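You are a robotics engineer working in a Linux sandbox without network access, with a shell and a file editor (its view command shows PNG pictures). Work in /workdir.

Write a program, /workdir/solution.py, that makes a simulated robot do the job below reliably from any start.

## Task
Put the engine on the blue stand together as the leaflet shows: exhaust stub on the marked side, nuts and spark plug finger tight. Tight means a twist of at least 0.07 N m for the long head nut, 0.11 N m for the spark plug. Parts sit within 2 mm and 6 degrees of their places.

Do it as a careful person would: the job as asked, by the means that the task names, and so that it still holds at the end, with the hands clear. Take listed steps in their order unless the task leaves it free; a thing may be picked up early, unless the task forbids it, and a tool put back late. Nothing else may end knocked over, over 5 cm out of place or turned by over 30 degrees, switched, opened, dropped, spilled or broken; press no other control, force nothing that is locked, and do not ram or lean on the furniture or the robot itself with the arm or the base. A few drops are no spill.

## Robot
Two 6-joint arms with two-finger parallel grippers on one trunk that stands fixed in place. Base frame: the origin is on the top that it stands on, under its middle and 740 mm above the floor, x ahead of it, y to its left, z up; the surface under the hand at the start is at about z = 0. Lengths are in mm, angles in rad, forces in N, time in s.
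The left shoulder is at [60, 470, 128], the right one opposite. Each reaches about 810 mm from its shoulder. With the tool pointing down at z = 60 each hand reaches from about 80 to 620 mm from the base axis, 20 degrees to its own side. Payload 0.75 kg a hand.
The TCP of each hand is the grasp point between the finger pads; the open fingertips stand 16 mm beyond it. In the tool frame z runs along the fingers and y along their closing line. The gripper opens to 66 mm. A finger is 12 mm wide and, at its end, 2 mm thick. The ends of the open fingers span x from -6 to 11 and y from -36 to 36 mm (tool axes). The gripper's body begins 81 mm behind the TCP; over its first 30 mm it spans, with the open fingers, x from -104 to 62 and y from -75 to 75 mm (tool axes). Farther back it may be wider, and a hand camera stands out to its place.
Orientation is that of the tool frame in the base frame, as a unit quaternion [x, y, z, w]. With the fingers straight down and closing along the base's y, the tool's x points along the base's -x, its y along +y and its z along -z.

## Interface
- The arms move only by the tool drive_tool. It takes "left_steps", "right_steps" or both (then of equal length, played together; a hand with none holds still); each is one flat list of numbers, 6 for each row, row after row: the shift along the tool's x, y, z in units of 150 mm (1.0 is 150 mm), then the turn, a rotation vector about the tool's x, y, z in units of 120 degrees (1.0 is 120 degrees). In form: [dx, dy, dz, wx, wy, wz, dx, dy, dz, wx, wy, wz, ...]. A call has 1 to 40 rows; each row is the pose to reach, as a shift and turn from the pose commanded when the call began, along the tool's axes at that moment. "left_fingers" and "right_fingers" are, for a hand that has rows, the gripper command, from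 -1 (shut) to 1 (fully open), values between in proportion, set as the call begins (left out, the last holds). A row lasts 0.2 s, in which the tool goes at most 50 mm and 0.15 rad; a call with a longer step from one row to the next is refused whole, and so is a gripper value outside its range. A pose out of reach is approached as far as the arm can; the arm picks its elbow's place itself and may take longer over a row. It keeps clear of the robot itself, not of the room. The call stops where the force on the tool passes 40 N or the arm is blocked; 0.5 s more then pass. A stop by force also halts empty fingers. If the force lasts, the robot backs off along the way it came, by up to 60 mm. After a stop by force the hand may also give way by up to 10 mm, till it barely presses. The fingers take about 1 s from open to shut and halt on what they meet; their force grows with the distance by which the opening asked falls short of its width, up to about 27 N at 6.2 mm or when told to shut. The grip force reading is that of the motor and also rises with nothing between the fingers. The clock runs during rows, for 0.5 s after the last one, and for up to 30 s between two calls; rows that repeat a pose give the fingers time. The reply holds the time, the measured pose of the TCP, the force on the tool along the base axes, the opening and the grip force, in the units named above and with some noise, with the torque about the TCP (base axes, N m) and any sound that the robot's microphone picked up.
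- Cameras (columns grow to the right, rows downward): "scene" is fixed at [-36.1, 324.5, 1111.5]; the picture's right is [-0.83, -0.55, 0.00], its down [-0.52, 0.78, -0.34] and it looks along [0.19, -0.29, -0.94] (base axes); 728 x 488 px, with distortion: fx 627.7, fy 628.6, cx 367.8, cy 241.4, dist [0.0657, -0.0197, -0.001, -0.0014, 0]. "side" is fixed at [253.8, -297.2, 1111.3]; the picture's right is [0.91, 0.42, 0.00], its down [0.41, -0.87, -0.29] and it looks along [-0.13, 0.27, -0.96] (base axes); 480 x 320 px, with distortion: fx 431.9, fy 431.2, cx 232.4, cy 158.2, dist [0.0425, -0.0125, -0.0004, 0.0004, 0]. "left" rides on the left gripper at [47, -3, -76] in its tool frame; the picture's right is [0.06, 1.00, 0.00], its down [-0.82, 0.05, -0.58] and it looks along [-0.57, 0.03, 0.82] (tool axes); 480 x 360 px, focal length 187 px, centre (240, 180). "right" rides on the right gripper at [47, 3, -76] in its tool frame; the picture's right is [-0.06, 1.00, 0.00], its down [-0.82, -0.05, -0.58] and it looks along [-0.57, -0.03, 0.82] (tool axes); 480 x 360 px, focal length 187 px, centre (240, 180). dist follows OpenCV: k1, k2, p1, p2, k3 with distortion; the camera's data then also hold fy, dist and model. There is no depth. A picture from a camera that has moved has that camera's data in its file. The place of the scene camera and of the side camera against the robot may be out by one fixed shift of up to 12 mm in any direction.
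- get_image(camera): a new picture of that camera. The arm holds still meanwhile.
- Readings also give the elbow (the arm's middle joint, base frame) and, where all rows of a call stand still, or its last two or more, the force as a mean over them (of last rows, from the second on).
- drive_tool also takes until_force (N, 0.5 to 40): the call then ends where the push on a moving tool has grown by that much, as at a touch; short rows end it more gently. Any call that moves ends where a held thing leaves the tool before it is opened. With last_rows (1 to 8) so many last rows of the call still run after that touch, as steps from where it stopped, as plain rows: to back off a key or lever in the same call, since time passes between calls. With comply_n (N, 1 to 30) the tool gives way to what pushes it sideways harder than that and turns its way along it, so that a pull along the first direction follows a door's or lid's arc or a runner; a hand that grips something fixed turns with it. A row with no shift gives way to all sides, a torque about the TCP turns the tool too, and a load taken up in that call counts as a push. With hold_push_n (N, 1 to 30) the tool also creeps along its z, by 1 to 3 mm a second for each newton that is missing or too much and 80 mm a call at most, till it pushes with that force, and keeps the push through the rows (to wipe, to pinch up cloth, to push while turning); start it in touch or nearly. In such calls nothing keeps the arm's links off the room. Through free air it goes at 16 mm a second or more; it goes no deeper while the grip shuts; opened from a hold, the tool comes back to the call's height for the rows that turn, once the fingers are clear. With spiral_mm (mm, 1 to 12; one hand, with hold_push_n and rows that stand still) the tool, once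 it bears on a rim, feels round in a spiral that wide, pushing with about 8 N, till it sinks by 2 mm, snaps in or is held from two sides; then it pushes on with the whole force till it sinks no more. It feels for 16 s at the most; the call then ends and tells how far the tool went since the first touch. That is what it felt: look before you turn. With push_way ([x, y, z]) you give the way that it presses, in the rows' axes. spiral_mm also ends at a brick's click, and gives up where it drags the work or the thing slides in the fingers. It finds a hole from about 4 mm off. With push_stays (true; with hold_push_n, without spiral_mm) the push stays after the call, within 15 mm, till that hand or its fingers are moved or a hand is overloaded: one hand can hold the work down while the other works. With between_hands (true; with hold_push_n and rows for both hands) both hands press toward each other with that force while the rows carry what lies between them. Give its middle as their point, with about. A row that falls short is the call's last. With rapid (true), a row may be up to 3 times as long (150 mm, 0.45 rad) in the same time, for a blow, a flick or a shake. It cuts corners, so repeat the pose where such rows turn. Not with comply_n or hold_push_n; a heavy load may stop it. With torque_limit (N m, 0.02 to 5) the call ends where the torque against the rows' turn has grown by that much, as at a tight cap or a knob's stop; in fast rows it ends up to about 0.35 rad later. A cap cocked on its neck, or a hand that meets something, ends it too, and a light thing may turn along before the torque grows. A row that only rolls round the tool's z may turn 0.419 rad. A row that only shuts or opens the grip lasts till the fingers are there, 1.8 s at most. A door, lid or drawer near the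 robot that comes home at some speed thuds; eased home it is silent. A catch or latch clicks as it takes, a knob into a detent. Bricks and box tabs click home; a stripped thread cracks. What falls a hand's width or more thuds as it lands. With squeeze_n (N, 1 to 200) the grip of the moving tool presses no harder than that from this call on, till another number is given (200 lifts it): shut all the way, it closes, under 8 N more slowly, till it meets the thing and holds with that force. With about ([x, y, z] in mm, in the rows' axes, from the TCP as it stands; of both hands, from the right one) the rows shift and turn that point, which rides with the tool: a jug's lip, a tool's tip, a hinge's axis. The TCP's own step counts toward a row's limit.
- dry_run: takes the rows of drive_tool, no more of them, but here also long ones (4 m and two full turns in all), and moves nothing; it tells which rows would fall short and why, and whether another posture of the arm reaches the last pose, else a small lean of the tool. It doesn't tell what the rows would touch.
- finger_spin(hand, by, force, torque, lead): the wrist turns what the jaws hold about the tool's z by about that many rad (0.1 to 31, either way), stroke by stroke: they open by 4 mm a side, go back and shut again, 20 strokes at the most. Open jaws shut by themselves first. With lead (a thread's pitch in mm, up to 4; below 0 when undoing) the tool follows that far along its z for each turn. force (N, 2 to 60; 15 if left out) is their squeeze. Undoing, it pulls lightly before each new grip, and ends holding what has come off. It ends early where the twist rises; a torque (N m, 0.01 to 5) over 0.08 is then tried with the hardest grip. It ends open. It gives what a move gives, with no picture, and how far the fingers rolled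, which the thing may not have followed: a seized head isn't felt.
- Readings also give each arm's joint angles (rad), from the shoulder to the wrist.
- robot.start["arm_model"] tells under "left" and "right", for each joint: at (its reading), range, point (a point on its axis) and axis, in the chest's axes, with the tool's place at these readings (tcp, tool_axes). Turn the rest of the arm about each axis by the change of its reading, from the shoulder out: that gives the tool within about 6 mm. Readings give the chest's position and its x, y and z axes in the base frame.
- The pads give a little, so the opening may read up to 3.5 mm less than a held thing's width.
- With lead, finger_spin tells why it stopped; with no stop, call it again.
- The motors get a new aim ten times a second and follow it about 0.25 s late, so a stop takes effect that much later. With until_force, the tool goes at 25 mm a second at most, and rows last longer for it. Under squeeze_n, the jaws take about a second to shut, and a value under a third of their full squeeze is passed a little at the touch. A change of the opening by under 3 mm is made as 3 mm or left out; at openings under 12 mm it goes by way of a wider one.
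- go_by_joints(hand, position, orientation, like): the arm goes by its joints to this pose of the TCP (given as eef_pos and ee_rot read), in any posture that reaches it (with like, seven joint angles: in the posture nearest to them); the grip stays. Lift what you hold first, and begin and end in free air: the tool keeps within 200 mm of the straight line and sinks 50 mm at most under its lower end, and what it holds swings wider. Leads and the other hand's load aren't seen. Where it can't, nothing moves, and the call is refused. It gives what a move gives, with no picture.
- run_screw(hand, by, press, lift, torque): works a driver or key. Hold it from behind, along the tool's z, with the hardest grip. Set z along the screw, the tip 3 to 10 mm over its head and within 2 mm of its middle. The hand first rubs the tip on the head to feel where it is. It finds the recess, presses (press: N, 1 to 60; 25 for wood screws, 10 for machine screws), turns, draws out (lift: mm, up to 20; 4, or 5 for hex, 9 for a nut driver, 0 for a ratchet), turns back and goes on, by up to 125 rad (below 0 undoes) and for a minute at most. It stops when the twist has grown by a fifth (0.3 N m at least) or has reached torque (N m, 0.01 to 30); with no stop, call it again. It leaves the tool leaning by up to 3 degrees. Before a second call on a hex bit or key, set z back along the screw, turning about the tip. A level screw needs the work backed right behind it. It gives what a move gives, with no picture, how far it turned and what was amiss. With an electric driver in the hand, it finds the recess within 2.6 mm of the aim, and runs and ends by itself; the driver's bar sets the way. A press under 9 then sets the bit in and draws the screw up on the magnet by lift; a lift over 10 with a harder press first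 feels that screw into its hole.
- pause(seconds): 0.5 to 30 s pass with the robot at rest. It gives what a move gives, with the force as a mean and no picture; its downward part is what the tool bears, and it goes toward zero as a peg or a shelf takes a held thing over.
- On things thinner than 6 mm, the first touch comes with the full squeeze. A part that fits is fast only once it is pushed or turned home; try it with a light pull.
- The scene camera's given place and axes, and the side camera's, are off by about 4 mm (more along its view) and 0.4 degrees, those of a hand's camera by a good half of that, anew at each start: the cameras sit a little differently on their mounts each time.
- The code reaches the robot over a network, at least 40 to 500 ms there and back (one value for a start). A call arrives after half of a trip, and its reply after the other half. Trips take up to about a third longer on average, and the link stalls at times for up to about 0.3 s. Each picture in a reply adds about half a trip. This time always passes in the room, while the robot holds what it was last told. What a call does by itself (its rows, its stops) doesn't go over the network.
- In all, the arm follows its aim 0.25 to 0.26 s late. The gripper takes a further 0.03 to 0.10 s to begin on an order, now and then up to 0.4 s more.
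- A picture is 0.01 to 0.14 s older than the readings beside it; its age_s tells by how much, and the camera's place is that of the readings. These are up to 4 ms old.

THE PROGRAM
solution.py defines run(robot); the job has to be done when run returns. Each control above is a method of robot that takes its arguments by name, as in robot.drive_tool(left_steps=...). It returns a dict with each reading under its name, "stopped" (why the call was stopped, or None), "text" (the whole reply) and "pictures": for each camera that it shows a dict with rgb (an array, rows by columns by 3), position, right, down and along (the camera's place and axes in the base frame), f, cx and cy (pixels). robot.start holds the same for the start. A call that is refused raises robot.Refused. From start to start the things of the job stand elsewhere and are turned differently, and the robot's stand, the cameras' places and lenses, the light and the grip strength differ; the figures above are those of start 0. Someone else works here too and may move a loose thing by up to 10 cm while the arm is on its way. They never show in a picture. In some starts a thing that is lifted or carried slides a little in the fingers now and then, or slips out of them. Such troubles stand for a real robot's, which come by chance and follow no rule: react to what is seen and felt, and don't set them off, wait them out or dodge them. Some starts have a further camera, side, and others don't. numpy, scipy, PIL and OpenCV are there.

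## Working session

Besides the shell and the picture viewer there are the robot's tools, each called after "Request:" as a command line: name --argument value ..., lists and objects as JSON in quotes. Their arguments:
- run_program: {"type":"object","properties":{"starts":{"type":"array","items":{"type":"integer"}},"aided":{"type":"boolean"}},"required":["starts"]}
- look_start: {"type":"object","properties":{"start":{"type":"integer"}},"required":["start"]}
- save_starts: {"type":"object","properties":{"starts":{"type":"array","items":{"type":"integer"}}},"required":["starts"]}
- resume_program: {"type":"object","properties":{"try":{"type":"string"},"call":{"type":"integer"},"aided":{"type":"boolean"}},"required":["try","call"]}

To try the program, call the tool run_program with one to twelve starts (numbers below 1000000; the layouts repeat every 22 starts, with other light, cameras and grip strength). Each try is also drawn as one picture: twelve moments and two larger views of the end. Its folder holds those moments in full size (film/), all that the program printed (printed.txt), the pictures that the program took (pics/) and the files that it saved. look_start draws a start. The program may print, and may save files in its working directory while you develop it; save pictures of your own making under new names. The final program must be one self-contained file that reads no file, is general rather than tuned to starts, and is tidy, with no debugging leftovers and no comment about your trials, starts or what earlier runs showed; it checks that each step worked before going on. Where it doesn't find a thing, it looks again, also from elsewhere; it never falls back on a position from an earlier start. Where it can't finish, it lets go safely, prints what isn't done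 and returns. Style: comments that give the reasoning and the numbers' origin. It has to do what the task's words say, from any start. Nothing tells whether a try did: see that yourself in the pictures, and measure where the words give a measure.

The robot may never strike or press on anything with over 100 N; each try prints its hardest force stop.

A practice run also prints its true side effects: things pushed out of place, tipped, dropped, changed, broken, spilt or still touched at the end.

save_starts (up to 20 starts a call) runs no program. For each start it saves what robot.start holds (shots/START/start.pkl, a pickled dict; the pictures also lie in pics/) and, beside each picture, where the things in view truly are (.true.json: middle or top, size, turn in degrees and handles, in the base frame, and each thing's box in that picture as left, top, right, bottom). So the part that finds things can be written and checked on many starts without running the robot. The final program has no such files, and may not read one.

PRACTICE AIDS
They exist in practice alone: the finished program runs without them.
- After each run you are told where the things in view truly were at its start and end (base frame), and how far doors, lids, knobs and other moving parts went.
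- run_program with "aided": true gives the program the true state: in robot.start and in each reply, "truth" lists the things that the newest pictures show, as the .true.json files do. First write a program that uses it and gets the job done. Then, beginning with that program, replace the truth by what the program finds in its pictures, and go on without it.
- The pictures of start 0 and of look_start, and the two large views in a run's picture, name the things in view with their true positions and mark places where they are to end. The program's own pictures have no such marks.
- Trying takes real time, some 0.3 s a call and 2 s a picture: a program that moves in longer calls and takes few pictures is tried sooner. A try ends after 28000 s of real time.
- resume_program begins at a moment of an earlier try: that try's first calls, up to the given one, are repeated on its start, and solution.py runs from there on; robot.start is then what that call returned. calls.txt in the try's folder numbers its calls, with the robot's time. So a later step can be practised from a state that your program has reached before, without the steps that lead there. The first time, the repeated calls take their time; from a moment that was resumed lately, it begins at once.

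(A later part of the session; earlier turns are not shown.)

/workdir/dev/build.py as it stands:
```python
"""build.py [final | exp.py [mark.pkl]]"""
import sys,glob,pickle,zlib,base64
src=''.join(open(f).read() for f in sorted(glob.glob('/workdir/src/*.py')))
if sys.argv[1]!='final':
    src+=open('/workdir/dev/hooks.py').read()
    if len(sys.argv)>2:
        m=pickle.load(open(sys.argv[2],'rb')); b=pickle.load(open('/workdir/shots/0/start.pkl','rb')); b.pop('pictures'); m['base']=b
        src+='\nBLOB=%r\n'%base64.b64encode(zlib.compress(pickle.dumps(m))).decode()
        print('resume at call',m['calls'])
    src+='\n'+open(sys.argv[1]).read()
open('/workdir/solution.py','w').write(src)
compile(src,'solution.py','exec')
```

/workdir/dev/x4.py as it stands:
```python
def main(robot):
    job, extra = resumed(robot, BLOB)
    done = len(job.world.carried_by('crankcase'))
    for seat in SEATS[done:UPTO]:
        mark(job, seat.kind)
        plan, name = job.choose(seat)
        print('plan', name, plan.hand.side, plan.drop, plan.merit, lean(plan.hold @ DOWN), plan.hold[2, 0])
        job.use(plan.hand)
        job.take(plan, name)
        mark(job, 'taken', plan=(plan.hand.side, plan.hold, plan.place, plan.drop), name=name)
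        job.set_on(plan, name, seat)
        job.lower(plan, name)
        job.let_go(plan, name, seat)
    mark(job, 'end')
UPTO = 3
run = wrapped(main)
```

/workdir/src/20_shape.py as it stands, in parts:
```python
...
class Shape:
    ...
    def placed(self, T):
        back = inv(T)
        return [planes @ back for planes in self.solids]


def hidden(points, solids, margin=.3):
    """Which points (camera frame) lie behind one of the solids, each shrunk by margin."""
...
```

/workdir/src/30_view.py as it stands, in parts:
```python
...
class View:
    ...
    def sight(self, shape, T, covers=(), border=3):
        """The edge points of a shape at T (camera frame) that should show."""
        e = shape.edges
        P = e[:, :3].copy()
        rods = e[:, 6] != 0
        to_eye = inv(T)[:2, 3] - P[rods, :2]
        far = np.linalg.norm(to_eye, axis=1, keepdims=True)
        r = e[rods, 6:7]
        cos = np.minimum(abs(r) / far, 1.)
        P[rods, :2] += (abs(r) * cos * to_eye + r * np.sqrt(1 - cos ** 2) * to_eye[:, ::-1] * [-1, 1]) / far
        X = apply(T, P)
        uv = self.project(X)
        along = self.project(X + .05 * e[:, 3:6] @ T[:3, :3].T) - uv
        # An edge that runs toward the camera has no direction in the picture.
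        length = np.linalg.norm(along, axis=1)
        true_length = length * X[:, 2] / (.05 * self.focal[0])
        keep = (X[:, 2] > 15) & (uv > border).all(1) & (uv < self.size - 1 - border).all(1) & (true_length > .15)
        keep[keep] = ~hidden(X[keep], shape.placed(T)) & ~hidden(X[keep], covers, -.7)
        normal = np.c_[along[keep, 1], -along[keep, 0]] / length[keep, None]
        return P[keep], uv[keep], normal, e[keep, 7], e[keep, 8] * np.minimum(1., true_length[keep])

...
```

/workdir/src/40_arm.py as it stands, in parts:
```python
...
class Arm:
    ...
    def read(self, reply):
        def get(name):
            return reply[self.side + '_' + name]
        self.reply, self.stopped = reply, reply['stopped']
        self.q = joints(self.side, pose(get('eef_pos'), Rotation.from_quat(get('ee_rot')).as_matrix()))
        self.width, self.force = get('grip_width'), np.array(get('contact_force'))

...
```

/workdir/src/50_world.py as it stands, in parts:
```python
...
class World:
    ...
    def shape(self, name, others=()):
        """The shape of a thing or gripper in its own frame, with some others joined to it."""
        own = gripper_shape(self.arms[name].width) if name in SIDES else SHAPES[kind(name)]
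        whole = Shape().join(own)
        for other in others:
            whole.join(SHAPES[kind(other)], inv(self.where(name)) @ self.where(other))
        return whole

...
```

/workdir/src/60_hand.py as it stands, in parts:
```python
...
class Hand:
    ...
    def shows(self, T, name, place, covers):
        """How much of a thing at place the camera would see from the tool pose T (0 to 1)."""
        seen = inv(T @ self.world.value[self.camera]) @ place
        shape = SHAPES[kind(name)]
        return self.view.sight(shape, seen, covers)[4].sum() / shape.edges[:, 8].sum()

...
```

```bash
cd /workdir; grep -v "see . crankcase" runs/015_start22/printed.txt | cut -c1-170 | head -n 150; cd dev; BOX="(120,20,360,260)" RAW=1 python3 show.py 15 106 108 110
```

```text
== mark dowel call 16 t 0
plan dowel 1 right 57.3 0.7367574679021527 25.000000000000004 -0.42261826174069955
   #17 t77 r fingers 19.4 -> 19.7 force 0.1 moved [-0.5  0.1 -0.8]
   #19 t86 r n36 by [-170.94 -203.45 -167.59] miss [1.34 2.35 2.69] dq [-0.27 -0.21 -0.31  0.28  0.   -0.36] F [ 1.2 -0.1  1.4]
   #20 see r board+ 0.73 moved [-1.97  0.39  0.43  0.3   0.15 -0.01]
   #20 see r dowel 1 0.89 moved [-0.34 -0.39  0.09  0.02 -0.04 -0.01]
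   #21 t89 r n3 by [ -1.28  -0.85 -29.85] miss [-0.32  0.55  1.65] dq [ 0.16 -0.26 -0.17 -0.21  0.17  0.5 ] F [0.  0.6 0.8]
   #22 see r board+ 0.76 moved [-0.07  0.01 -0.    0.07  0.05 -0.03]
   #22 see r dowel 1 0.91 moved [-0.03 -0.15  0.05  0.   -0.01  0.  ]
   #23 t92 r n6 by [  0.82  -0.84 -20.  ] miss [-0.42  0.84  1.1 ] dq [-0.01  0.08 -0.31  0.01  0.44 -0.06] F [-0.7  0.8  2.1]
   #24 see r board+ 0.71 moved [-0.01 -0.1  -0.19  0.01  0.02 -0.07]
   #24 see r dowel 1 0.87 moved [-0.02 -0.03  0.03  0.   -0.01 -0.  ]
   #25 t95 r n1 by [ 0.23 -0.89 -1.28] miss [-0.03  1.89  2.58] dq [ 0.24 -0.49 -0.14 -0.08 -0.16  0.48] F [ 0.3  3.1 -0.2]
   #26 t96 r fingers 0.0 -> 8.5 force 26.5 moved [-0.8  0.1  0.3]
   #27 see r board+ 0.68 moved [-0.16  0.5   0.02  0.12  0.04 -0.06]
   #27 see r dowel 1 0.83 moved [-0.83  0.9   0.01 -0.79 -0.92  0.  ]
   #28 t98 r n5 by [-1.76  0.35 40.76] miss [-0.14 -0.35  0.34] dq [ 0.05 -0.15  0.04 -0.09  0.02  0.12] F [ 0.6 -0.3 -1.9]
   #29 see r dowel 1 0.88 moved [-0.2   0.1  -0.08  0.3   0.19  0.  ]
== mark taken call 29 t 98.4
   #30 t103 r n16 by [114.22 255.07 190.24] miss [ 1.08  0.33 -5.24] dq [-0.12  0.61 -0.14  0.02  0.4  -0.13] F [-1.8 -4.7 -2.2]
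   #31 see r dowel 1 0.89 moved [-0.07  0.23 -0.19  0.68  0.21  0.  ]
   #32 t105 r n1 by [-1.18 -0.71 -2.6 ] miss [-1.62  1.11 -4.6 ] dq [ 0.19  0.59 -0.19  0.01  0.34  0.15] F [1.5 4.9 2.5]
   #33 t107 r n3 by [ 1.73 -1.08 -1.91] miss [-0.93  0.28 -0.89] dq [ 0.08 -0.14  0.44  0.12 -0.46  0.18] F [0.7 5.  1.8]
   #34 see r right 0.58 moved [0. 0. 0. 0. 0. 0.]
   #34 see r dowel 1 0.89 moved [ 0.01  0.04 -0.01  0.19 -0.02  0.  ]
over [ -0.28  -0.97 111.74] 0.04004347222860627
   #35 t111 r n11 by [ 0.99 -0.44 -8.44] miss [-0.39 -0.06 -1.26] dq [-0.04 -0.11  0.46  0.27 -0.39 -0.31] F [1.5 4.7 1.5]
   #36 see r dowel 1 0.92 moved [-0.08 -0.04  0.   -0.06  0.31  0.  ]
after [-0.17 -0.43 -7.32] 0.41593468441460374 [1.5 4.7 1.5]
   #37 t114 r n7 by [  0.88   0.21 -30.11] miss [-0.18  0.09  1.31] dq [-0.01 -0.34  0.42  0.17 -0.59 -0.22] F [1.1 7.  1. ]
   #38 see r dowel 1 0.87 moved [-0.02 -0.03  0.   -0.06 -0.21  0.  ]
lower 71.97704790859602 [-0.46 -0.43 73.24] 0.3727329392295274 [1.1 7.  1. ]
   #39 t117 r n4 by [  0.43  -0.19 -16.03] miss [-0.43  0.69 -0.17] dq [ 0.12 -0.19  0.43 -0.04 -0.74  0.1 ] F [1.5 2.8 2.5]
   #40 see r dowel 1 0.79 moved [ 0.03 -0.08 -0.   -0.23 -0.11 -0.  ]
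lower 57.3 [-0.46 -0.74 57.11] 0.40222728976829353 [1.5 2.8 2.5]
   #41 t119 r fingers 19.4 -> 19.4 force 0.0 moved [-0.6 -2.3 -1.4]
   #42 see r dowel 1 0.86 moved [ 0.05 -0.04 -0.08  0.03  0.03  0.  ]
let go [ 0.05 -0.04 -0.08] 0.04473163275123753
   #43 t122 r n8 by [-1.33 -0.23 70.13] miss [-1.77 -1.07 -0.03] dq [ 0.12 -0.48  0.79  0.13 -0.48 -0.21] F [-0.2 -3.8 -2.6]
   #44 see r dowel 1 0.71 moved [-0.06  0.01  0.03  0.   -0.03 -0.  ]
clear [ 0.01 -0.03 -0.05] 0.03092129926964116
== mark dowel call 44 t 122.2
plan dowel 0 right 3.299999999999997 1.8928833131295204 35.00000000000002 -0.5735764363510462
   #45 t125 r fingers 19.4 -> 19.4 force 0.1 moved [0.  0.2 0.2]
   #47 t131 r n20 by [-121.78 -207.97 -187.91] miss [1.48 0.67 1.31] dq [-0.19 -0.19 -0.12 -0.12 -0.01 -0.24] F [-0.3  0.2  1.7]
   #48 see r board+ 0.70 moved [-0.65  0.73  0.13  0.16  0.11  0.02]
   #48 see r dowel 0 0.82 moved [-0.46 -0.56  0.17  0.03 -0.04 -0.  ]
   #49 t133 r n3 by [ -0.66   0.02 -28.72] miss [-0.04  0.78  0.82] dq [ 0.06 -0.15  0.01  0.17 -0.17 -0.1 ] F [0.9 0.4 0.2]
   #50 see r board+ 0.76 moved [-0.57  0.42  0.06  0.07  0.1  -0.02]
   #50 see r dowel 0 0.76 moved [-0.15 -0.06  0.1   0.   -0.01 -0.01]
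   #51 t136 r n6 by [  0.78  -0.46 -19.15] miss [-0.38  0.26  0.55] dq [ 0.17 -0.05 -0.18 -0.37  0.09  0.52] F [-0.3 -0.3  1.2]
   #52 see r board+ 0.80 moved [ 0.24 -0.15 -0.36 -0.04 -0.06 -0.01]
   #52 see r dowel 0 0.84 moved [-0.04  0.01  0.06  0.   -0.   -0.01]
   #53 t138 r n1 by [ 0.21 -0.61 -0.95] miss [ 0.59  0.61 -0.05] dq [ 0.05 -0.02 -0.05 -0.1  -0.23 -0.  ] F [-0.6  1.1  2.2]
   #54 t139 r fingers 0.0 -> 8.5 force 26.8 moved [-0.4 -0.   0.1]
   #55 see r board+ 0.88 moved [-0.05 -0.01 -0.05 -0.    0.01  0.01]
   #55 see r dowel 0 0.82 moved [-0.5   0.35  0.22 -0.   -0.39  0.  ]
   #56 t142 r n5 by [-1.6   0.47 41.12] miss [0.9  0.63 2.38] dq [-0.05 -0.43 -0.11 -0.21  0.01  0.17] F [-0.5  0.4 -2.5]
   #57 see r dowel 0 0.78 moved [-0.2   0.01  0.03  0.    0.16  0.  ]
== mark taken call 57 t 141.7
   #58 t147 r n18 by [177.58 157.95 188.98] miss [-0.28 -1.05 -6.88] dq [-0.04  0.19  0.93  0.01 -0.15 -0.2 ] F [-2.6 -2.6 -0.9]
   #59 see r dowel 0 0.84 moved [-0.26 -0.04  0.01  0.13  0.64  0.  ]
   #60 t149 r n1 by [ 0.65  0.67 -1.34] miss [ 0.35  0.93 -0.16] dq [-0.03  0.21 -0.22  0.17  0.02  0.09] F [ 0.3 -0.6  0.5]
   #61 t150 r n3 by [-0.2  -0.87 -6.38] miss [0.   1.27 0.98] dq [ 0.1   0.32 -0.69 -0.07  0.33  0.07] F [2.2 2.5 1. ]
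   #62 see r dowel 0 0.83 moved [ 0.02  0.02 -0.02  0.05  0.1   0.  ]
over [ -1.46   0.34 113.6 ] 0.19434621615387293
   #63 t154 r n11 by [  0.07  -1.06 -10.39] miss [-0.07  0.36 -0.81] dq [ 0.06  0.03  0.08 -0.06 -0.15  0.16] F [3.  4.3 0.8]
   #64 see r dowel 0 0.85 moved [-0.02  0.07 -0.05  0.16 -0.05  0.  ]
after [-0.78  0.04 -6.67] 0.18535928149034975 [3.  4.3 0.8]
   #65 t157 r n7 by [  0.85  -0.35 -30.26] miss [-0.15  0.65  0.66] dq [ 0.1  -0.05 -0.08 -0.12 -0.15 -0.02] F [-1.1  1.   0.9]
   #66 see r dowel 0 0.81 moved [-0.01 -0.04  0.04 -0.02 -0.15  0.  ]
lower 72.6294958372234 [-0.78 -0.08 73.41] 0.2362119025924306 [-1.1  1.   0.9]
   #67 t160 r n7 by [  0.98  -0.47 -30.3 ] miss [-0.28  1.07  0.3 ] dq [ 0.15  0.1  -0.25 -0.16 -0.03 -0.15] F [-0.5 -0.9  1.7]
   #68 see r dowel 0 0.89 moved [-0.   -0.07  0.01 -0.11  0.24 -0.  ]
lower 43.41273655382979 [-1.13 -0.35 43.73] 0.3701893994215029 [-0.5 -0.9  1.7]
   #69 t163 r n7 by [  1.12  -0.82 -30.34] miss [-0.52  0.62 -0.36] dq [ 0.07  0.15 -0.14  0.05  0.09 -0.04] F [-1.   0.4  1.6]
   #70 see r dowel 0 0.58 moved [-0.01  0.   -0.02 -0.01  0.45 -0.  ]
lower 13.72546052275024 [-0.79 -0.31 13.43] 0.47308702841846495 [-1.   0.4  1.6]
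   #71 t165 r n3 by [  0.44  -0.54 -10.25] miss [-0.34  0.54  1.65] dq [-0.04 -0.05 -0.1   0.32  0.12 -0.04] F [-1.  -0.1  2.2]
   #72 see r dowel 0 0.75 moved [ 0.02  0.03 -0.1  -0.95  1.32 -0.  ]
lower 3.299999999999997 [-0.73 -0.31  4.9 ] 1.9669204818285977 [-1.  -0.1  2.2]
   #73 t167 r n1 by [-0.59  0.03 -1.59] miss [-0.51  0.27  0.19] dq [ 0.06 -0.03  0.02  0.04 -0.05 -0.22] F [-2.  -2.4 -1.5]
   #74 see r dowel 0 0.75 moved [ 0.01  0.03 -0.03 -0.35  0.01 -0.  ]
lower 3.299999999999997 [-0.31 -0.54  3.44] 0.32058339108863043 [-2.  -2.4 -1.5]
   #75 t169 r fingers 19.4 -> 19.4 force 0.1 moved [ 0.2  0.2 -0.2]
   #76 see r dowel 0 0.76 moved [ 0.09 -0.11  0.23  0.1   0.09 -0.  ]
let go [ 0.08 -0.1   0.23] 0.14070667697030545
   #77 t173 r n13 by [ -2.74  -0.69 124.99] miss [-0.76 -0.51 -0.59] dq [ 0.06 -0.3   0.56 -0.04 -0.35  0.14] F [-1.9 -4.4 -2.4]
   #78 see r dowel 0 0.70 moved [ 0.11  0.16  0.09 -0.14  0.09  0.  ]
clear [0.18 0.03 0.32] 0.18298449098847527
== mark base gasket call 78 t 173.0
plan base gasket left 58.8 0.6973320310794022 25.000000000000004 0.42261826174069933
   #80 t181 r n25 by [  50.6 -317.1   90.4] miss [-1.6 -1.1  4.4] dq [ 0.05 -0.4  -0.55 -0.06  0.28  0.02] F [1.2 1.  2.4]
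   #81 t182 l fingers 17.9 -> 17.8 force 0.0 moved [-2.2  1.4 -0.3]
   #82 t186 l n13 by [-183.53 -188.89 -278.79] miss [ 0.73 -0.41  0.49] dq [-0.19 -0.24  0.05  0.1  -0.18 -0.49] F [ 1.5 -0.3  1.9]
   #83 see l rest+ 0.84 moved [-0.62  0.2  -0.4   0.13  0.03  0.05]
   #83 see l base gasket 0.92 moved [-0.02 -0.05  0.04  0.01  0.04 -0.08]
   #84 t189 l n3 by [ -0.89   1.11 -27.5 ] miss [-0.01 -1.01  1.5 ] dq [ 0.1  -0.36 -0.08  0.08  0.04  0.19] F [ 0.7 -0.4  1. ]
   #85 see l rest+ 0.82 moved [-0.18 -0.09  0.01  0.04  0.03 -0.03]
   #85 see l base gasket 0.91 moved [-0.03  0.    0.08  0.03  0.04 -0.01]
   #86 t192 l n6 by [ -0.22   1.2  -19.14] miss [-0.88 -1.2   0.14] dq [ 0.26  0.2  -0.2   0.16  0.13 -0.17] F [0.8 0.2 1.2]
   #87 see l rest+ 0.78 moved [ 0.1   0.15 -0.01  0.02 -0.04  0.02]
   #87 see l base gasket 0.89 moved [-0.01 -0.   -0.02  0.04 -0.   -0.  ]
   #88 t193 l n1 by [ 0.96  1.08 -0.2 ] miss [ 0.54  0.72 -0.9 ] dq [-0.01  0.18  0.01 -0.26 -0.08  0.22] F [ 0.8 -2.3 -1.5]
   #89 t195 l fingers 0.0 -> 6.6 force 26.9 moved [0.9 0.2 0. ]
   #90 see l rest+ 0.39 moved [0. 0. 0. 0. 0. 0.]
   #90 see l base gasket 0.88 moved [-1.15  0.34  0.04  0.25 -0.23  0.21]
   #91 t198 l n5 by [ 0.34 -0.17 39.61] miss [-0.24  2.17 -0.91] dq [-0.38 -0.28  0.53  0.09 -0.22 -0.25] F [-0.6  0.6 -1.8]
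   #92 see l base gasket 0.85 moved [-0.02  0.03  0.03 -0.18  0.15  0.1 ]
== mark taken call 92 t 197.7
   #94 t205 l n21 by [  58.65 -251.78  177.43] miss [ 1.45 -0.72 -3.83] dq [-0.28  0.68 -0.3   0.3   0.41  0.02] F [ 1.4 -3.9  0.5]
   #95 see l base gasket 0.87 moved [-0.11  0.32 -0.05 -0.41  0.03  0.08]
   #96 t207 l n1 by [-1.77  0.45 -4.31] miss [-0.23 -0.05 -1.49] dq [-0.13  0.01  0.3   0.42 -0.28 -0.34] F [ 1.7 -3.7  0.9]
   #97 t209 l n3 by [ 0.2   0.09 -5.01] miss [-0.5  -0.09 -0.19] dq [ 0.1  -0.13  0.24 -0.08 -0.31  0.03] F [ 1.8 -3.4  0.2]
   #98 see l base gasket 0.85 moved [-0.01 -0.03 -0.03  0.05 -0.08  0.03]
over [ -0.1    0.44 106.14] 0.24534234624421417
   #99 t213 l n11 by [ 0.17 -0.12 -9.21] miss [-0.97 -0.18  1.41] dq [ 0.06 -0.15 -0.02  0.15 -0.02 -0.12] F [ 0.  -0.6  1.8]
   #100 see l base gasket 0.86 moved [ 0.02 -0.02 -0.02  0.01  0.02 -0.  ]
after [-0.9  -0.03 -4.63] 0.21459987783068063 [ 0.  -0.6  1.8]
   #101 t217 l n7 by [  0.75   0.34 -29.95] miss [1.55 0.66 2.75] dq [-0.13 -0.27 -0.14 -0.23  0.13  0.25] F [0.3 0.1 2.2]
   #102 see l base gasket 0.84 moved [ 0.04 -0.02 -0.1   0.21 -0.11 -0.07]
lower 68.17191436742647 [ 1.74  0.93 71.  ] 0.2957998020815946 [0.3 0.1 2.2]
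   #103 t220 l n3 by [ -1.67  -0.56 -12.05] miss [1.87 0.06 3.45] dq [-0.2  -0.3  -0.17 -0.07 -0.01 -0.17] F [ 3.3 -0.1  2.5]
   #104 see l base gasket 0.84 moved [ 0.01 -0.03 -0.11 -0.07 -0.07  0.02]
lower 58.8 [ 1.66  0.08 62.63] 0.657119419372813 [ 3.3 -0.1  2.5]
   #105 t222 l n1 by [-1.56  0.01 -3.55] miss [1.56 1.19 0.85] dq [-0.13 -0.21  0.1  -0.3   0.02  0.37] F [ 2.5 -0.9  1.6]
   #106 see l base gasket 0.85 moved [ 0.04  0.01 -0.07 -0.26  0.04 -0.03]
lower 58.8 [ 1.83  1.57 59.72] 0.28977782099988847 [ 2.5 -0.9  1.6]
   #107 t224 l fingers 17.9 -> 17.5 force 0.1 moved [-3.4 -0.2 -0.2]
   #108 see l base gasket 0.00 moved [0. 0. 0. 0. 0. 0.]
let go [0. 0. 0.] 3.306651113363206e-06
   #109 t227 l n7 by [ 0.35 -0.41 61.95] miss [-1.55  1.21 -2.35] dq [ 0.08 -0.01  0.35  0.16  0.15 -0.09] F [ 0.5 -0.1 -2.2]
   #110 see l base gasket 0.00 moved [0. 0. 0. 0. 0. 0.]
clear [0. 0. 0.] 3.078324659199975e-06
== mark end call 110 t 227.0
calls 110 robot s 227.0 real s 245 cpu 26
```

View /workdir/v/a.png

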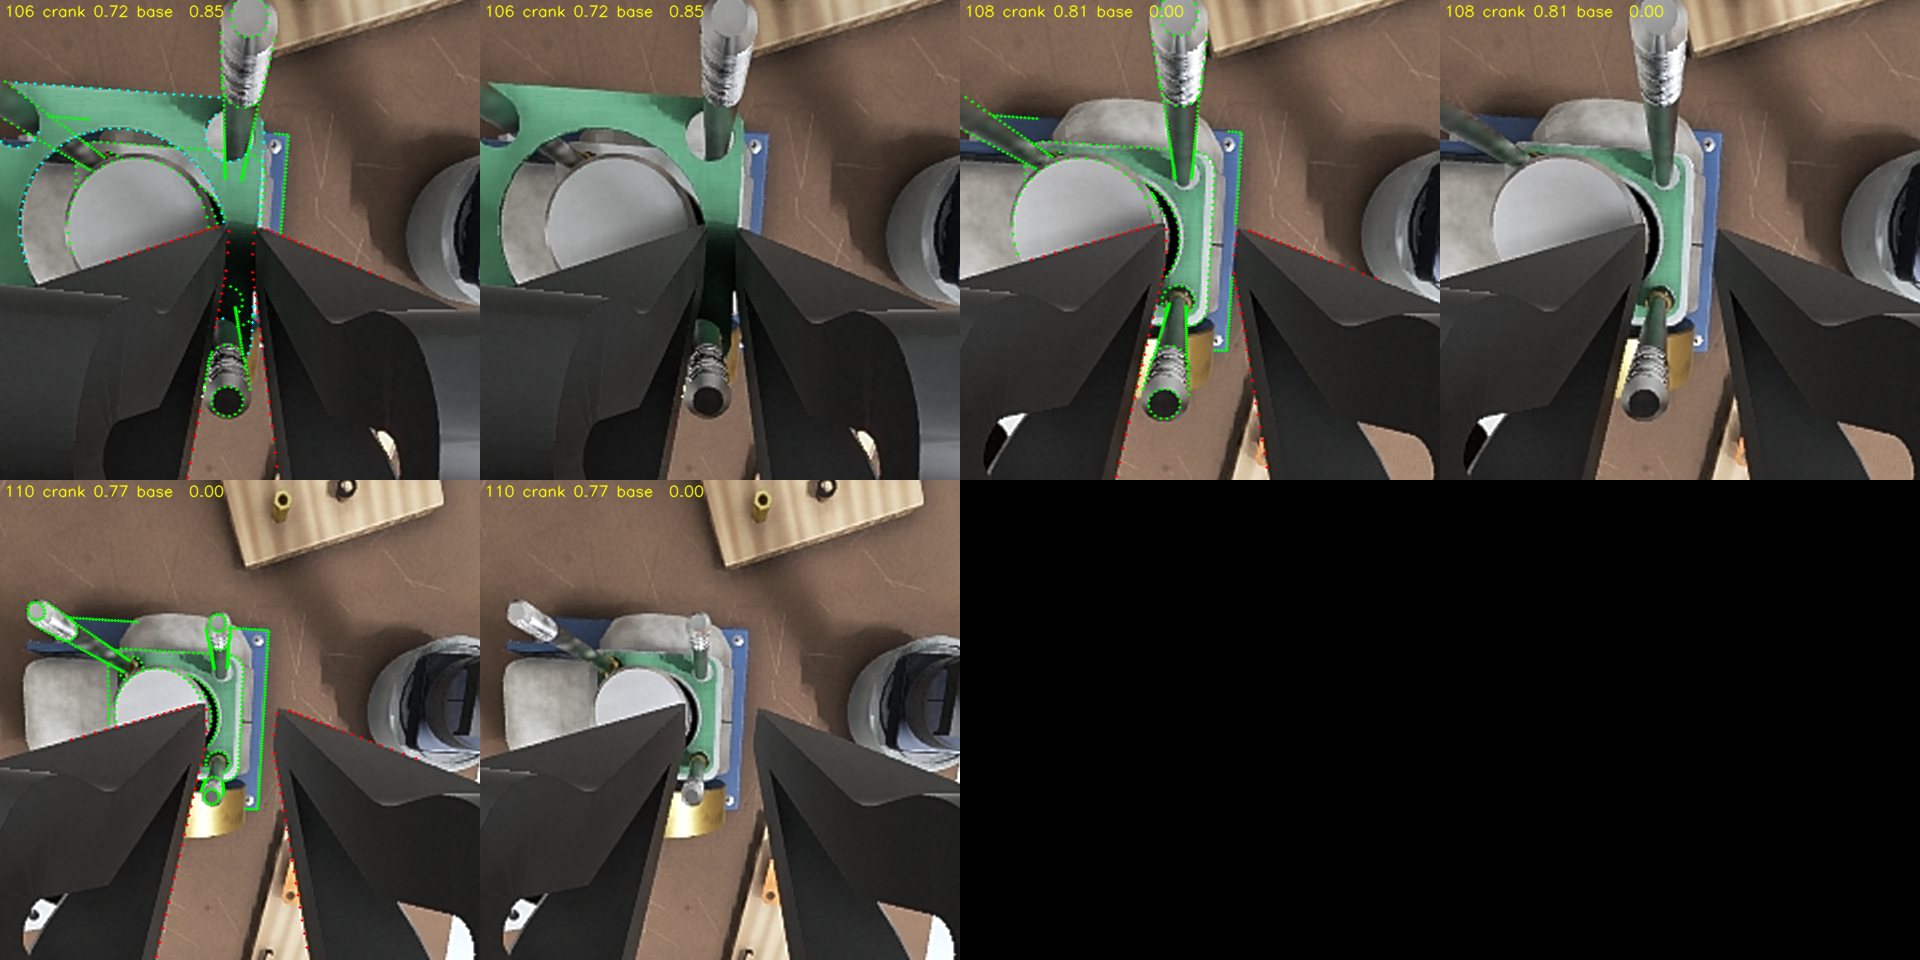

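```bash
cd /workdir; python3 - <<'E'
p='src/30_view.py'; s=open(p).read()
s=s.replace('''        keep[keep] = ~hidden(X[keep], shape.placed(T)) & ~hidden(X[keep], covers, -.7)
''','''        # Covers are taken a little too large, but what lies right on one still shows.
        nearer = X[keep] * (1 - 2 / X[keep, 2:])
        keep[keep] = ~hidden(X[keep], shape.placed(T)) & ~hidden(nearer, covers, -.7)
''')
open(p,'w').write(s)
E
sed -i 's/UPTO = 3/UPTO = 6/' dev/x4.py
python3 dev/build.py dev/x4.py runs/015_start22/mark_0110.pkl
```

```text
resume at call 110
```

Request:
resume_program --try "015_start22" --call 110

```text
start 22: the program ran to its end; ended at 385 s after 83 calls; force stops 1, the hardest at 40 N; side effects: none; picture: runs/016_start22/film.png
truly, at the start (base frame, mm): dowel sleeve middle [44.0, -169.0, 20.0], turned -70.0 degrees; dowel sleeve middle [61.0, -216.0, 20.0], turned -70.0 degrees; base gasket middle [99.0, 252.0, 22.0], turned -100.0 degrees; cylinder middle [280.0, 133.0, 39.0], turned -79.0 degrees; head gasket middle [80.0, 149.0, 22.0], turned -100.0 degrees; cylinder head middle [206.0, 376.0, 11.0], turned -98.0 degrees; head washer middle [91.0, -152.0, 22.0], turned -70.0 degrees; head washer middle [108.0, -199.0, 22.0], turned -70.0 degrees; head washer middle [125.0, -246.0, 22.0], turned -70.0 degrees; head washer middle [141.0, -293.0, 22.0], turned -70.0 degrees; long head nut middle [138.0, -135.0, 22.0], turned -70.0 degrees; long head nut middle [155.0, -182.0, 22.0], turned -70.0 degrees; long head nut middle [172.0, -229.0, 22.0], turned -70.0 degrees; long head nut middle [188.0, -277.0, 22.0], turned -70.0 degrees; spark plug middle [89.0, -296.0, 52.0], turned -70.0 degrees; engine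 parts board middle [121.0, -221.0, 14.0], turned -70.0 degrees
truly, at the end (base frame, mm): base gasket middle [199.0, 19.0, 119.0], turned 0.0 degrees; cylinder middle [195.0, 20.0, 148.0], turned -90.0 degrees; head gasket middle [199.0, 20.0, 188.0], turned -90.0 degrees; cylinder head middle [208.0, 371.0, 11.0], turned -98.0 degrees; head washer middle [91.0, -152.0, 22.0], turned -70.0 degrees; head washer middle [108.0, -199.0, 22.0], turned -70.0 degrees; head washer middle [125.0, -246.0, 22.0], turned -70.0 degrees; head washer middle [141.0, -293.0, 22.0], turned -70.0 degrees; long head nut middle [138.0, -135.0, 22.0], turned -70.0 degrees; long head nut middle [155.0, -182.0, 22.0], turned -70.0 degrees; long head nut middle [172.0, -229.0, 22.0], turned -70.0 degrees; long head nut middle [189.0, -276.0, 22.0], turned -70.0 degrees; spark plug middle [89.0, -296.0, 52.0], turned -70.0 degrees; gasket rest middle [89.0, 201.0, 11.0], turned -100.0 degrees; engine parts board middle [121.0, -221.0, 14.0], turned -70.0 degrees; engine leaflet middle [512.0, 214.0, 133.0], turned -86.0 degrees
== mark taken call 180 t 347.4
   #181 t354 l n15 by [  -6.19 -355.48  193.93] miss [-1.81 -4.02 -3.23] dq [ 0.57  1.13 -1.26 -0.56  0.44 -0.16] F [-2.5  5.5 -4. ]
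   #182 see l left 0.14 moved [0. 0. 0. 0. 0. 0.]
   #182 see l crankcase 0.00 moved [0. 0. 0. 0. 0. 0.]
   #182 see l cylinder 0.00 moved [0. 0. 0. 0. 0. 0.]
   #182 see l head 0.15 moved [0. 0. 0. 0. 0. 0.]
   #183 t358 l n1 by [ 1.75  4.21 -4.8 ] miss [ 2.15 -2.21 -4.6 ] dq [-0.13  0.87 -0.53 -0.08  0.06 -0.16] F [ 2.2 -6.2  3.2]
   #184 t360 l n3 by [-2.15  2.28 -1.93] miss [ 1.15  0.12 -0.87] dq [-0.15  0.08  0.05  0.03 -0.05  0.22] F [ 2.5 -6.7  2.1]
   #185 see l left 0.16 moved [0. 0. 0. 0. 0. 0.]
   #185 see l crankcase 0.00 moved [0. 0. 0. 0. 0. 0.]
   #185 see l cylinder 0.00 moved [0. 0. 0. 0. 0. 0.]
   #185 see l head 0.15 moved [0. 0. 0. 0. 0. 0.]
over [-0.19  1.16 36.43] 0.08051569745554805
   #186 t366 l n11 by [-1.14 -0.03 -8.65] miss [ 0.54  0.13 -1.25] dq [-0.04 -0.04  0.31 -0.07 -0.23  0.22] F [ 2.5 -5.5  3. ]
   #187 see l left 0.14 moved [0. 0. 0. 0. 0. 0.]
   #187 see l crankcase 0.00 moved [0. 0. 0. 0. 0. 0.]
   #187 see l cylinder 0.00 moved [0. 0. 0. 0. 0. 0.]
   #187 see l head 0.17 moved [0. 0. 0. 0. 0. 0.]
after [-0.18  0.61 -7.26] 0.08024123637648622 [ 2.5 -5.5  3. ]
   #188 t373 l n6 by [ -0.55   0.11 -26.61] miss [-0.25  0.59 -1.19] dq [-0.01 -0.04  0.29  0.03 -0.06  0.24] F [ 2.1 -5.4  2.6]
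   #189 see l left 0.12 moved [0. 0. 0. 0. 0. 0.]
   #189 see l crankcase 0.78 moved [-0.84  0.23 -0.16  0.07  0.11 -0.02]
   #189 see l cylinder 0.00 moved [0. 0. 0. 0. 0. 0.]
   #189 see l head 0.17 moved [0. 0. 0. 0. 0. 0.]
lower 0 [-0.5   0.41 -1.03] 0.10757354661071596 [ 2.1 -5.4  2.6]
   #190 t380 l fingers 54.8 -> 54.5 force 0.1 moved [-0.2  0.5 -0.4]
   #191 see l crankcase 0.78 moved [-0.14  0.06 -0.05  0.01  0.03  0.02]
   #191 see l cylinder 0.00 moved [0. 0. 0. 0. 0. 0.]
   #191 see l head 0.14 moved [0. 0. 0. 0. 0. 0.]
   #191 see l head 0.14 moved [0. 0. 0. 0. 0. 0.]
let go [0. 0. 0.] 1.9090959104164224e-06
   #192 t385 l n6 by [ 0.03 -0.5  51.93] miss [-0.13  0.    0.47] dq [ 0.02 -0.09  0.05 -0.   -0.08  0.  ] F [-1.2  5.7 -3.2]
   #193 see l crankcase 0.66 moved [-0.5   0.18 -0.04  0.04  0.06 -0.01]
   #193 see l cylinder 0.00 moved [0. 0. 0. 0. 0. 0.]
   #193 see l head 0.16 moved [0. 0. 0. 0. 0. 0.]
   #193 see l head 0.16 moved [0. 0. 0. 0. 0. 0.]
clear [0. 0. 0.] 1.9090959104164224e-06
== mark end call 193 t 384.7
calls 193 robot s 384.7 real s 237 cpu 48
```

```bash
cd /workdir; cut -c1-190 runs/016_start22/printed.txt | head -n 150
```

```text
== mark cylinder call 110 t 0
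plan cylinder left 0 2.32249565523515 10.000000000000012 -0.17364817766693044
   #111 t230 l fingers 38.0 -> 37.4 force 0.0 moved [ 0.2 -0.4  0.9]
   #114 t240 l n40 by [ 146.82  106.5  -118.58] miss [-1.02 -0.7   1.98] dq [ 0.3  -0.22 -0.09 -0.31  0.13  0.76] F [-0.1 -0.8  1.9]
   #115 see l cylinder 0.87 moved [-0.5   0.23 -0.09  0.01  0.03  0.14]
   #116 t242 l n3 by [  1.5    1.62 -28.77] miss [-0.4  -0.62  0.47] dq [ 0.02 -0.13  0.11  0.2  -0.22 -0.55] F [-0.2 -0.7  1.4]
   #117 see l cylinder 0.81 moved [ 0.04 -0.29 -0.03 -0.04 -0.    0.05]
   #118 t245 l n6 by [  0.04   0.53 -18.46] miss [ 0.36 -0.43 -0.94] dq [-0.03  0.29 -0.24  0.06  0.17 -0.22] F [-0.1 -0.9  1.1]
   #119 see l cylinder 0.82 moved [-0.12  0.23 -0.07  0.04  0.03 -0.  ]
   #120 t247 l n1 by [-0.18  0.51  0.9 ] miss [ 0.58  0.59 -2.2 ] dq [-0.11  0.24  0.1   0.01 -0.2  -0.46] F [ 1.6 -1.6 -0.3]
   #121 t248 l fingers 0.0 -> 25.4 force 27.5 moved [ 0.5  0.5 -0.1]
   #122 see l cylinder 0.80 moved [-0.16  0.1   0.37 -0.87  0.11 -0.01]
   #123 t252 l n5 by [ 0.29 -0.09 39.87] miss [ 0.31  2.49 -7.57] dq [-0.04  0.77  0.35 -0.5  -0.09  0.27] F [ 0.2  0.2 -7. ]
   #124 see l cylinder 0.77 moved [ 0.34  0.37 -0.3   0.29 -0.25  0.01]
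== mark taken call 124 t 251.6
   #125 t257 l n14 by [ -84.31 -125.59  207.16] miss [ 0.21 -0.31 -2.36] dq [-0.02 -0.17  0.8   0.03 -0.45  0.14] F [-1.9  4.5 -7.1]
   #126 see l crankcase 0.74 moved [-0.14  0.41  0.08  0.04  0.01 -0.01]
   #126 see l cylinder 0.76 moved [-0.04  0.2  -0.09  0.15  0.05  0.  ]
   #127 t260 l n2 by [ -0.39   0.8  -16.65] miss [ 0.49 -1.4  -6.35] dq [ 0.01  0.66  0.15 -0.01  0.07 -0.22] F [ 3.8 -8.1 -0.7]
   #128 t261 l n3 by [-0.5   1.48 -0.19] miss [ 0.5  -0.08 -1.61] dq [ 0.06  0.28 -0.18 -0.28  0.24  0.11] F [ 2.2 -8.5 -1.4]
   #129 see l crankcase 0.74 moved [ 0.3   0.54 -0.13  0.09 -0.03  0.03]
   #129 see l cylinder 0.77 moved [-0.01  0.04 -0.01  0.04  0.01 -0.  ]
over [ -0.45   0.45 103.8 ] 0.3785851249395501
   #130 t266 l n11 by [-0.24  0.35 -8.11] miss [ 0.94  0.15 -0.09] dq [-0.1   0.26 -0.42 -0.03  0.35  0.28] F [ 3.  -7.1 -1.3]
   #131 see l crankcase 0.75 moved [-0.19 -0.35  0.12 -0.06  0.02 -0.01]
   #131 see l cylinder 0.77 moved [ 0.01  0.05 -0.01  0.04 -0.01 -0.  ]
after [-0.79  1.14 -6.2 ] 0.2611357697467813 [ 3.  -7.1 -1.3]
   #132 t270 l n7 by [ -1.19  -0.14 -30.08] miss [ 0.49 -0.46 -0.12] dq [-0.09  0.28 -0.42  0.13  0.29 -0.  ] F [ 3.1 -7.3 -1.8]
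   #133 see l crankcase 0.82 moved [-0.27  0.23 -0.11  0.05  0.04  0.  ]
   #133 see l cylinder 0.79 moved [-0.    0.05 -0.    0.05  0.01  0.04]
lower 65.597524900426 [ 0.32  0.57 65.7 ] 0.10169563336258096 [ 3.1 -7.3 -1.8]
   #134 t273 l n7 by [ -0.73   0.75 -30.  ] miss [ 0.33 -0.05 -0.3 ] dq [-0.06  0.09 -0.09  0.07  0.07 -0.14] F [ 2.3 -6.4 -2.6]
   #135 see l crankcase 0.87 moved [-0.16  0.47 -0.51  0.09  0.01 -0.01]
   #135 see l cylinder 0.78 moved [ 0.03  0.03 -0.02  0.03 -0.02  0.02]
lower 35.70447976693849 [ 0.21  0.35 35.9 ] 0.06411627027769624 [ 2.3 -6.4 -2.6]
   #136 t277 l n7 by [ -0.51   0.5  -29.98] miss [ 0.21 -0.3  -0.32] dq [ 0.06  0.33 -0.47 -0.18  0.47  0.19] F [ 1.5 -5.9 -3.4]
   #137 see l crankcase 0.76 moved [-0.2   0.06 -0.16  0.01  0.   -0.  ]
   #137 see l cylinder 0.71 moved [-0.03 -0.01 -0.02 -0.1   0.02  0.01]
lower 5.904407250251651 [-0.35  0.32  5.55] 0.4366274431618504 [ 1.5 -5.9 -3.4]
   #138 t280 l n2 by [-0.5   0.26 -5.5 ] miss [ 0.4  -0.36  0.9 ] dq [-0.05  0.19 -0.47  0.05  0.41 -0.07] F [ 2.1 -6.3 -1.6]
   #139 see l crankcase 0.78 moved [ 0.19 -0.03  0.12 -0.04 -0.04 -0.01]
   #139 see l cylinder 0.70 moved [ 0.    0.   -0.02 -0.   -0.   -0.  ]
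lower 0 [0.1  0.06 0.76] 0.19274323153432799 [ 2.1 -6.3 -1.6]
   #140 t283 l fingers 38.0 -> 38.4 force 0.0 moved [-0.6 -0.4  5.9]
   #141 see l crankcase 0.77 moved [ 0.11  0.15 -0.17  0.04 -0.02 -0.02]
   #141 see l cylinder 0.72 moved [ 0.07 -0.11  0.57 -0.03 -0.01  0.03]
   #141 see l cylinder 0.73 moved [ 0.01 -0.03 -0.   -0.03 -0.01 -0.01]
let go [ 0.07 -0.11  0.57] 0.04910872587668618
   #142 t288 l n14 by [  0.4   -1.42 131.27] miss [-1.3   0.12  6.03] dq [ 0.14 -0.04 -1.19 -0.01  0.32  0.08] F [-2.1  5.  -4.4]
   #143 see l crankcase 0.70 moved [-0.01  0.73 -0.29  0.12  0.01 -0.01]
   #143 see l cylinder 0.88 moved [-0.01 -0.07 -0.1  -0.03 -0.01 -0.04]
   #143 see l cylinder 0.88 moved [ 0.01 -0.03 -0.02 -0.02 -0.01 -0.02]
clear [ 0.08 -0.16  0.55] 0.0912765150514981
== mark head gasket call 143 t 288.2
plan head gasket left 6.799999999999997 1.8541968307043077 19.999999999999993 0.3420201433256686
   #144 t290 l fingers 21.5 -> 21.4 force 0.1 moved [-0.1 -0.4 -0.4]
   #145 t295 l n18 by [-137.84  159.27 -255.4 ] miss [ 1.14 -0.07  2.6 ] dq [-0.29 -0.57  0.09  0.13 -0.04 -0.4 ] F [ 0.2 -0.1  1.6]
   #146 see l rest+ 0.84 moved [-0.23  0.01 -0.69  0.04  0.02 -0.1 ]
   #146 see l head gasket 0.91 moved [-0.03 -0.07 -0.   -0.   -0.01  0.06]
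   #147 t298 l n4 by [ -1.35   0.15 -29.95] miss [ 0.15 -0.55  0.85] dq [ 0.06 -0.11 -0.1  -0.1   0.03  0.2 ] F [ 0.5 -0.8  1.2]
   #148 see l rest+ 0.81 moved [ 0.06  0.21  0.02  0.05 -0.01  0.01]
   #148 see l head gasket 0.89 moved [ 0.    0.01  0.02  0.01 -0.    0.02]
   #149 t300 l n6 by [ -0.11   0.53 -18.52] miss [ 0.11 -1.23 -0.08] dq [ 0.02  0.12 -0.16  0.08 -0.09 -0.1 ] F [ 0.  -1.1  0.9]
   #150 see l rest+ 0.76 moved [-0.04  0.07  0.04  0.04 -0.02 -0.03]
   #150 see l head gasket 0.86 moved [-0.03 -0.02  0.06  0.03 -0.02  0.01]
   #151 t302 l n1 by [-0.12  1.28  0.24] miss [ 0.32 -1.08  2.96] dq [ 0.02 -0.49 -0.13 -0.04  0.15  0.45] F [ 1.3 -2.7 -0.8]
   #152 t303 l fingers 0.0 -> 10.0 force 27.2 moved [ 0.5 -0.   0.5]
   #153 see l rest 0.68 moved [ 0.06  0.18 -0.05  0.04 -0.01  0.04]
   #153 see l head gasket 0.87 moved [ 0.91  0.09  0.    0.27 -0.15 -0.05]
   #154 t306 l n5 by [ 0.26 -0.27 39.73] miss [ 0.44 -0.83  1.57] dq [ 0.02 -0.18 -0.18 -0.09  0.07 -0.08] F [-0.2  0.5 -1.7]
   #155 see l head gasket 0.87 moved [-0.01  0.04 -0.03 -0.13 -0.03  0.1 ]
== mark taken call 155 t 306.2
   #156 t310 l n11 by [ 115.09 -128.28  176.  ] miss [ 1.11 -1.02 -3.7 ] dq [-0.11  0.5  -0.03  0.11 -0.06 -0.01] F [-1.9  4.1 -2.9]
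   #157 see l crankcase 0.28 moved [0. 0. 0. 0. 0. 0.]
   #157 see l cylinder 0.61 moved [-0.35 -1.15  0.1  -0.14  0.05 -0.14]
   #157 see l head gasket 0.84 moved [ 0.22 -0.04 -0.05  0.24  0.4  -0.2 ]
   #158 t313 l n1 by [-2.05  1.76 -4.29] miss [ 0.25 -0.06 -1.61] dq [ 0.01  0.05  0.23 -0.1  -0.17  0.2 ] F [ 2.6 -6.7  1.9]
   #159 t315 l n3 by [-0.27  0.13 -4.9 ] miss [-0.13 -0.23 -0.5 ] dq [ 0.04  0.02  0.06 -0.03 -0.08  0.19] F [ 2.5 -5.5  2.2]
   #160 see l crankcase 0.39 moved [0. 0. 0. 0. 0. 0.]
   #160 see l cylinder 0.59 moved [ 0.15 -0.18  0.13 -0.01 -0.03 -0.02]
   #160 see l head gasket 0.84 moved [-0.01  0.04  0.02 -0.19 -0.02  0.02]
over [ 0.01 -0.04 37.68] 0.2194237930930353
   #161 t319 l n11 by [ 0.08  0.19 -8.91] miss [-0.08  0.41 -0.09] dq [-0.12  0.    0.08  0.26  0.08  0.28] F [ 2.1 -6.2  2.2]
   #162 see l crankcase 0.54 moved [-0.16  0.22 -0.15  0.05  0.03 -0.01]
   #162 see l cylinder 0.53 moved [-0.01 -0.05 -0.05 -0.    0.01 -0.  ]
   #162 see l head gasket 0.82 moved [-0.18  0.04 -0.03 -0.07 -0.45  0.12]
after [-0.51  0.08 -5.9 ] 0.5250421111055349 [ 2.1 -6.2  2.2]
   #163 t322 l n5 by [ -0.02  -0.41 -21.86] miss [-0.78 -0.09  0.46] dq [ 0.1   0.05 -0.16  0.    0.2   0.1 ] F [ 3.4 -5.9  0.9]
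   #164 see l crankcase 0.78 moved [ 0.01 -0.23  0.11 -0.04  0.    0.02]
   #164 see l cylinder 0.59 moved [ 0.07  0.02  0.04  0.02 -0.02  0.01]
   #164 see l head gasket 0.89 moved [ 0.11 -0.05  0.    0.4   0.36 -0.  ]
lower 6.799999999999997 [-0.11 -1.07  7.08] 0.6322632723109274 [ 3.4 -5.9  0.9]
   #165 t325 l fingers 21.5 -> 22.0 force 0.1 moved [ 0.1 -0.1 -0.1]
   #166 see l crankcase 0.78 moved [ 0.04  0.08 -0.06  0.03 -0.01  0.  ]
   #166 see l cylinder 0.75 moved [-0.02  0.04 -0.05  0.04  0.01  0.03]
   #166 see l head gasket 0.84 moved [-0.07 -0.83  0.72 -0.2   0.03 -0.15]
let go [-0.06 -0.78  0.72] 0.1922743798531082
   #167 t328 l n5 by [ 0.15 -0.5  46.08] miss [-0.55 -0.6   0.02] dq [ 0.14 -0.2   0.26 -0.16 -0.4   0.14] F [-2.1  5.2 -2.9]
   #168 see l crankcase 0.82 moved [-0.33  0.32  0.12  0.06  0.03 -0.01]
   #168 see l cylinder 0.82 moved [ 0.03 -0.05 -0.11  0.    0.01  0.02]
   #168 see l head gasket 0.81 moved [ 0.06 -0.04 -0.07  0.03  0.08  0.  ]
clear [-0.02 -0.81  0.68] 0.1873529978014316
== mark head call 168 t 328.1
plan head left 0 2.5158082222618634 0.0 -1.2246467991473532e-16
   #169 t330 l fingers 54.8 -> 55.0 force 0.1 moved [-0.9 -0.3  0.2]
   #170 t334 l n16 by [   1.62  331.71 -176.93] miss [0.88 0.19 1.83] dq [-0.24 -0.21 -0.26  0.04  0.31 -0.07] F [ 0.5 -0.6  1.9]
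   #171 see l head 0.85 moved [ 0.15 -0.03  0.38 -0.03 -0.01 -0.02]
   #172 t337 l n3 by [ -0.73  -0.3  -28.21] miss [-0.27 -0.5   0.71] dq [ 0.17 -0.19 -0.03  0.01  0.13  0.04] F [0.7 0.6 1.5]
   #173 see l head 0.84 moved [ 0.11  0.24 -0.2   0.05 -0.   -0.01]
   #174 drive_tool: {} stopped in row 7 (left hand): the force on the tool passed its limit at 40 N (the readings are from after the stop); the commanded pose is now the measured one | time_
   #174 t340 l n6 by [  0.24   0.39 -18.83] miss [ 0.06 -0.49  6.23] dq [ 0.13 -1.16 -0.66  0.01  1.77  0.03] F [-1.7  2.1  5.3]
   #175 see l head 0.83 moved [-0.02  0.33  0.02  0.07  0.    0.04]
   #176 t342 l n1 by [ 0.2   0.5  -6.19] miss [ 0.3  -1.    6.19] dq [ 0.19 -1.   -0.77  0.06  1.78  0.59] F [-6.3  0.6 22.8]
   #177 t344 l fingers 0.0 -> 0.0 force 20.9 moved [4.2 2.  0.2]
   #178 see l left 0.09 moved [0. 0. 0. 0. 0. 0.]
   #178 see l head 0.17 moved [0. 0. 0. 0. 0. 0.]
   #179 t347 l n5 by [ 0.41  0.05 39.77] miss [ 1.39 -1.15  4.43] dq [ 0.12 -1.04 -0.25 -0.04  0.16  0.01] F [-0.2 -0.5 -2.6]
   #180 see l left 0.13 moved [0. 0. 0. 0. 0. 0.]
   #180 see l head 0.15 moved [0. 0. 0. 0. 0. 0.]
== mark taken call 180 t 347.4
   #181 t354 l n15 by [  -6.19 -355.48  193.93] miss [-1.81 -4.02 -3.23] dq [ 0.57  1.13 -1.26 -0.56  0.44 -0.16] F [-2.5  5.5 -4. ]
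   #182 see l left 0.14 moved [0. 0. 0. 0. 0. 0.]
   #182 see l crankcase 0.00 moved [0. 0. 0. 0. 0. 0.]
   #182 see l cylinder 0.00 moved [0. 0. 0. 0. 0. 0.]
   #182 see l head 0.15 moved [0. 0. 0. 0. 0. 0.]
   #183 t358 l n1 by [ 1.75  4.21 -4.8 ] miss [ 2.15 -2.21 -4.6 ] dq [-0.13  0.87 -0.53 -0.08  0.06 -0.16] F [ 2.2 -6.2  3.2]
   #184 t360 l n3 by [-2.15  2.28 -1.93] miss [ 1.15  0.12 -0.87] dq [-0.15  0.08  0.05  0.03 -0.05  0.22] F [ 2.5 -6.7  2.1]
   #185 see l left 0.16 moved [0. 0. 0. 0. 0. 0.]
   #185 see l crankcase 0.00 moved [0. 0. 0. 0. 0. 0.]
   #185 see l cylinder 0.00 moved [0. 0. 0. 0. 0. 0.]
   #185 see l head 0.15 moved [0. 0. 0. 0. 0. 0.]
over [-0.19  1.16 36.43] 0.08051569745554805
   #186 t366 l n11 by [-1.14 -0.03 -8.65] miss [ 0.54  0.13 -1.25] dq [-0.04 -0.04  0.31 -0.07 -0.23  0.22] F [ 2.5 -5.5  3. ]
   #187 see l left 0.14 moved [0. 0. 0. 0. 0. 0.]
   #187 see l crankcase 0.00 moved [0. 0. 0. 0. 0. 0.]
   #187 see l cylinder 0.00 moved [0. 0. 0. 0. 0. 0.]
   #187 see l head 0.17 moved [0. 0. 0. 0. 0. 0.]
after [-0.18  0.61 -7.26] 0.08024123637648622 [ 2.5 -5.5  3. ]
   #188 t373 l n6 by [ -0.55   0.11 -26.61] miss [-0.25  0.59 -1.19] dq [-0.01 -0.04  0.29  0.03 -0.06  0.24] F [ 2.1 -5.4  2.6]
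   #189 see l left 0.12 moved [0. 0. 0. 0. 0. 0.]
   #189 see l crankcase 0.78 moved [-0.84  0.23 -0.16  0.07  0.11 -0.02]
   #189 see l cylinder 0.00 moved [0. 0. 0. 0. 0. 0.]
   #189 see l head 0.17 moved [0. 0. 0. 0. 0. 0.]
lower 0 [-0.5   0.41 -1.03] 0.10757354661071596 [ 2.1 -5.4  2.6]
   #190 t380 l fingers 54.8 -> 54.5 force 0.1 moved [-0.2  0.5 -0.4]
   #191 see l crankcase 0.78 moved [-0.14  0.06 -0.05  0.01  0.03  0.02]
   #191 see l cylinder 0.00 moved [0. 0. 0. 0. 0. 0.]
   #191 see l head 0.14 moved [0. 0. 0. 0. 0. 0.]
   #191 see l head 0.14 moved [0. 0. 0. 0. 0. 0.]
let go [0. 0. 0.] 1.9090959104164224e-06
```

```bash
cd /workdir/dev; BOX="(90,20,390,320)" SZ=640 RAW=1 python3 show.py 16 171 173 175
```

```text
(no output)
```

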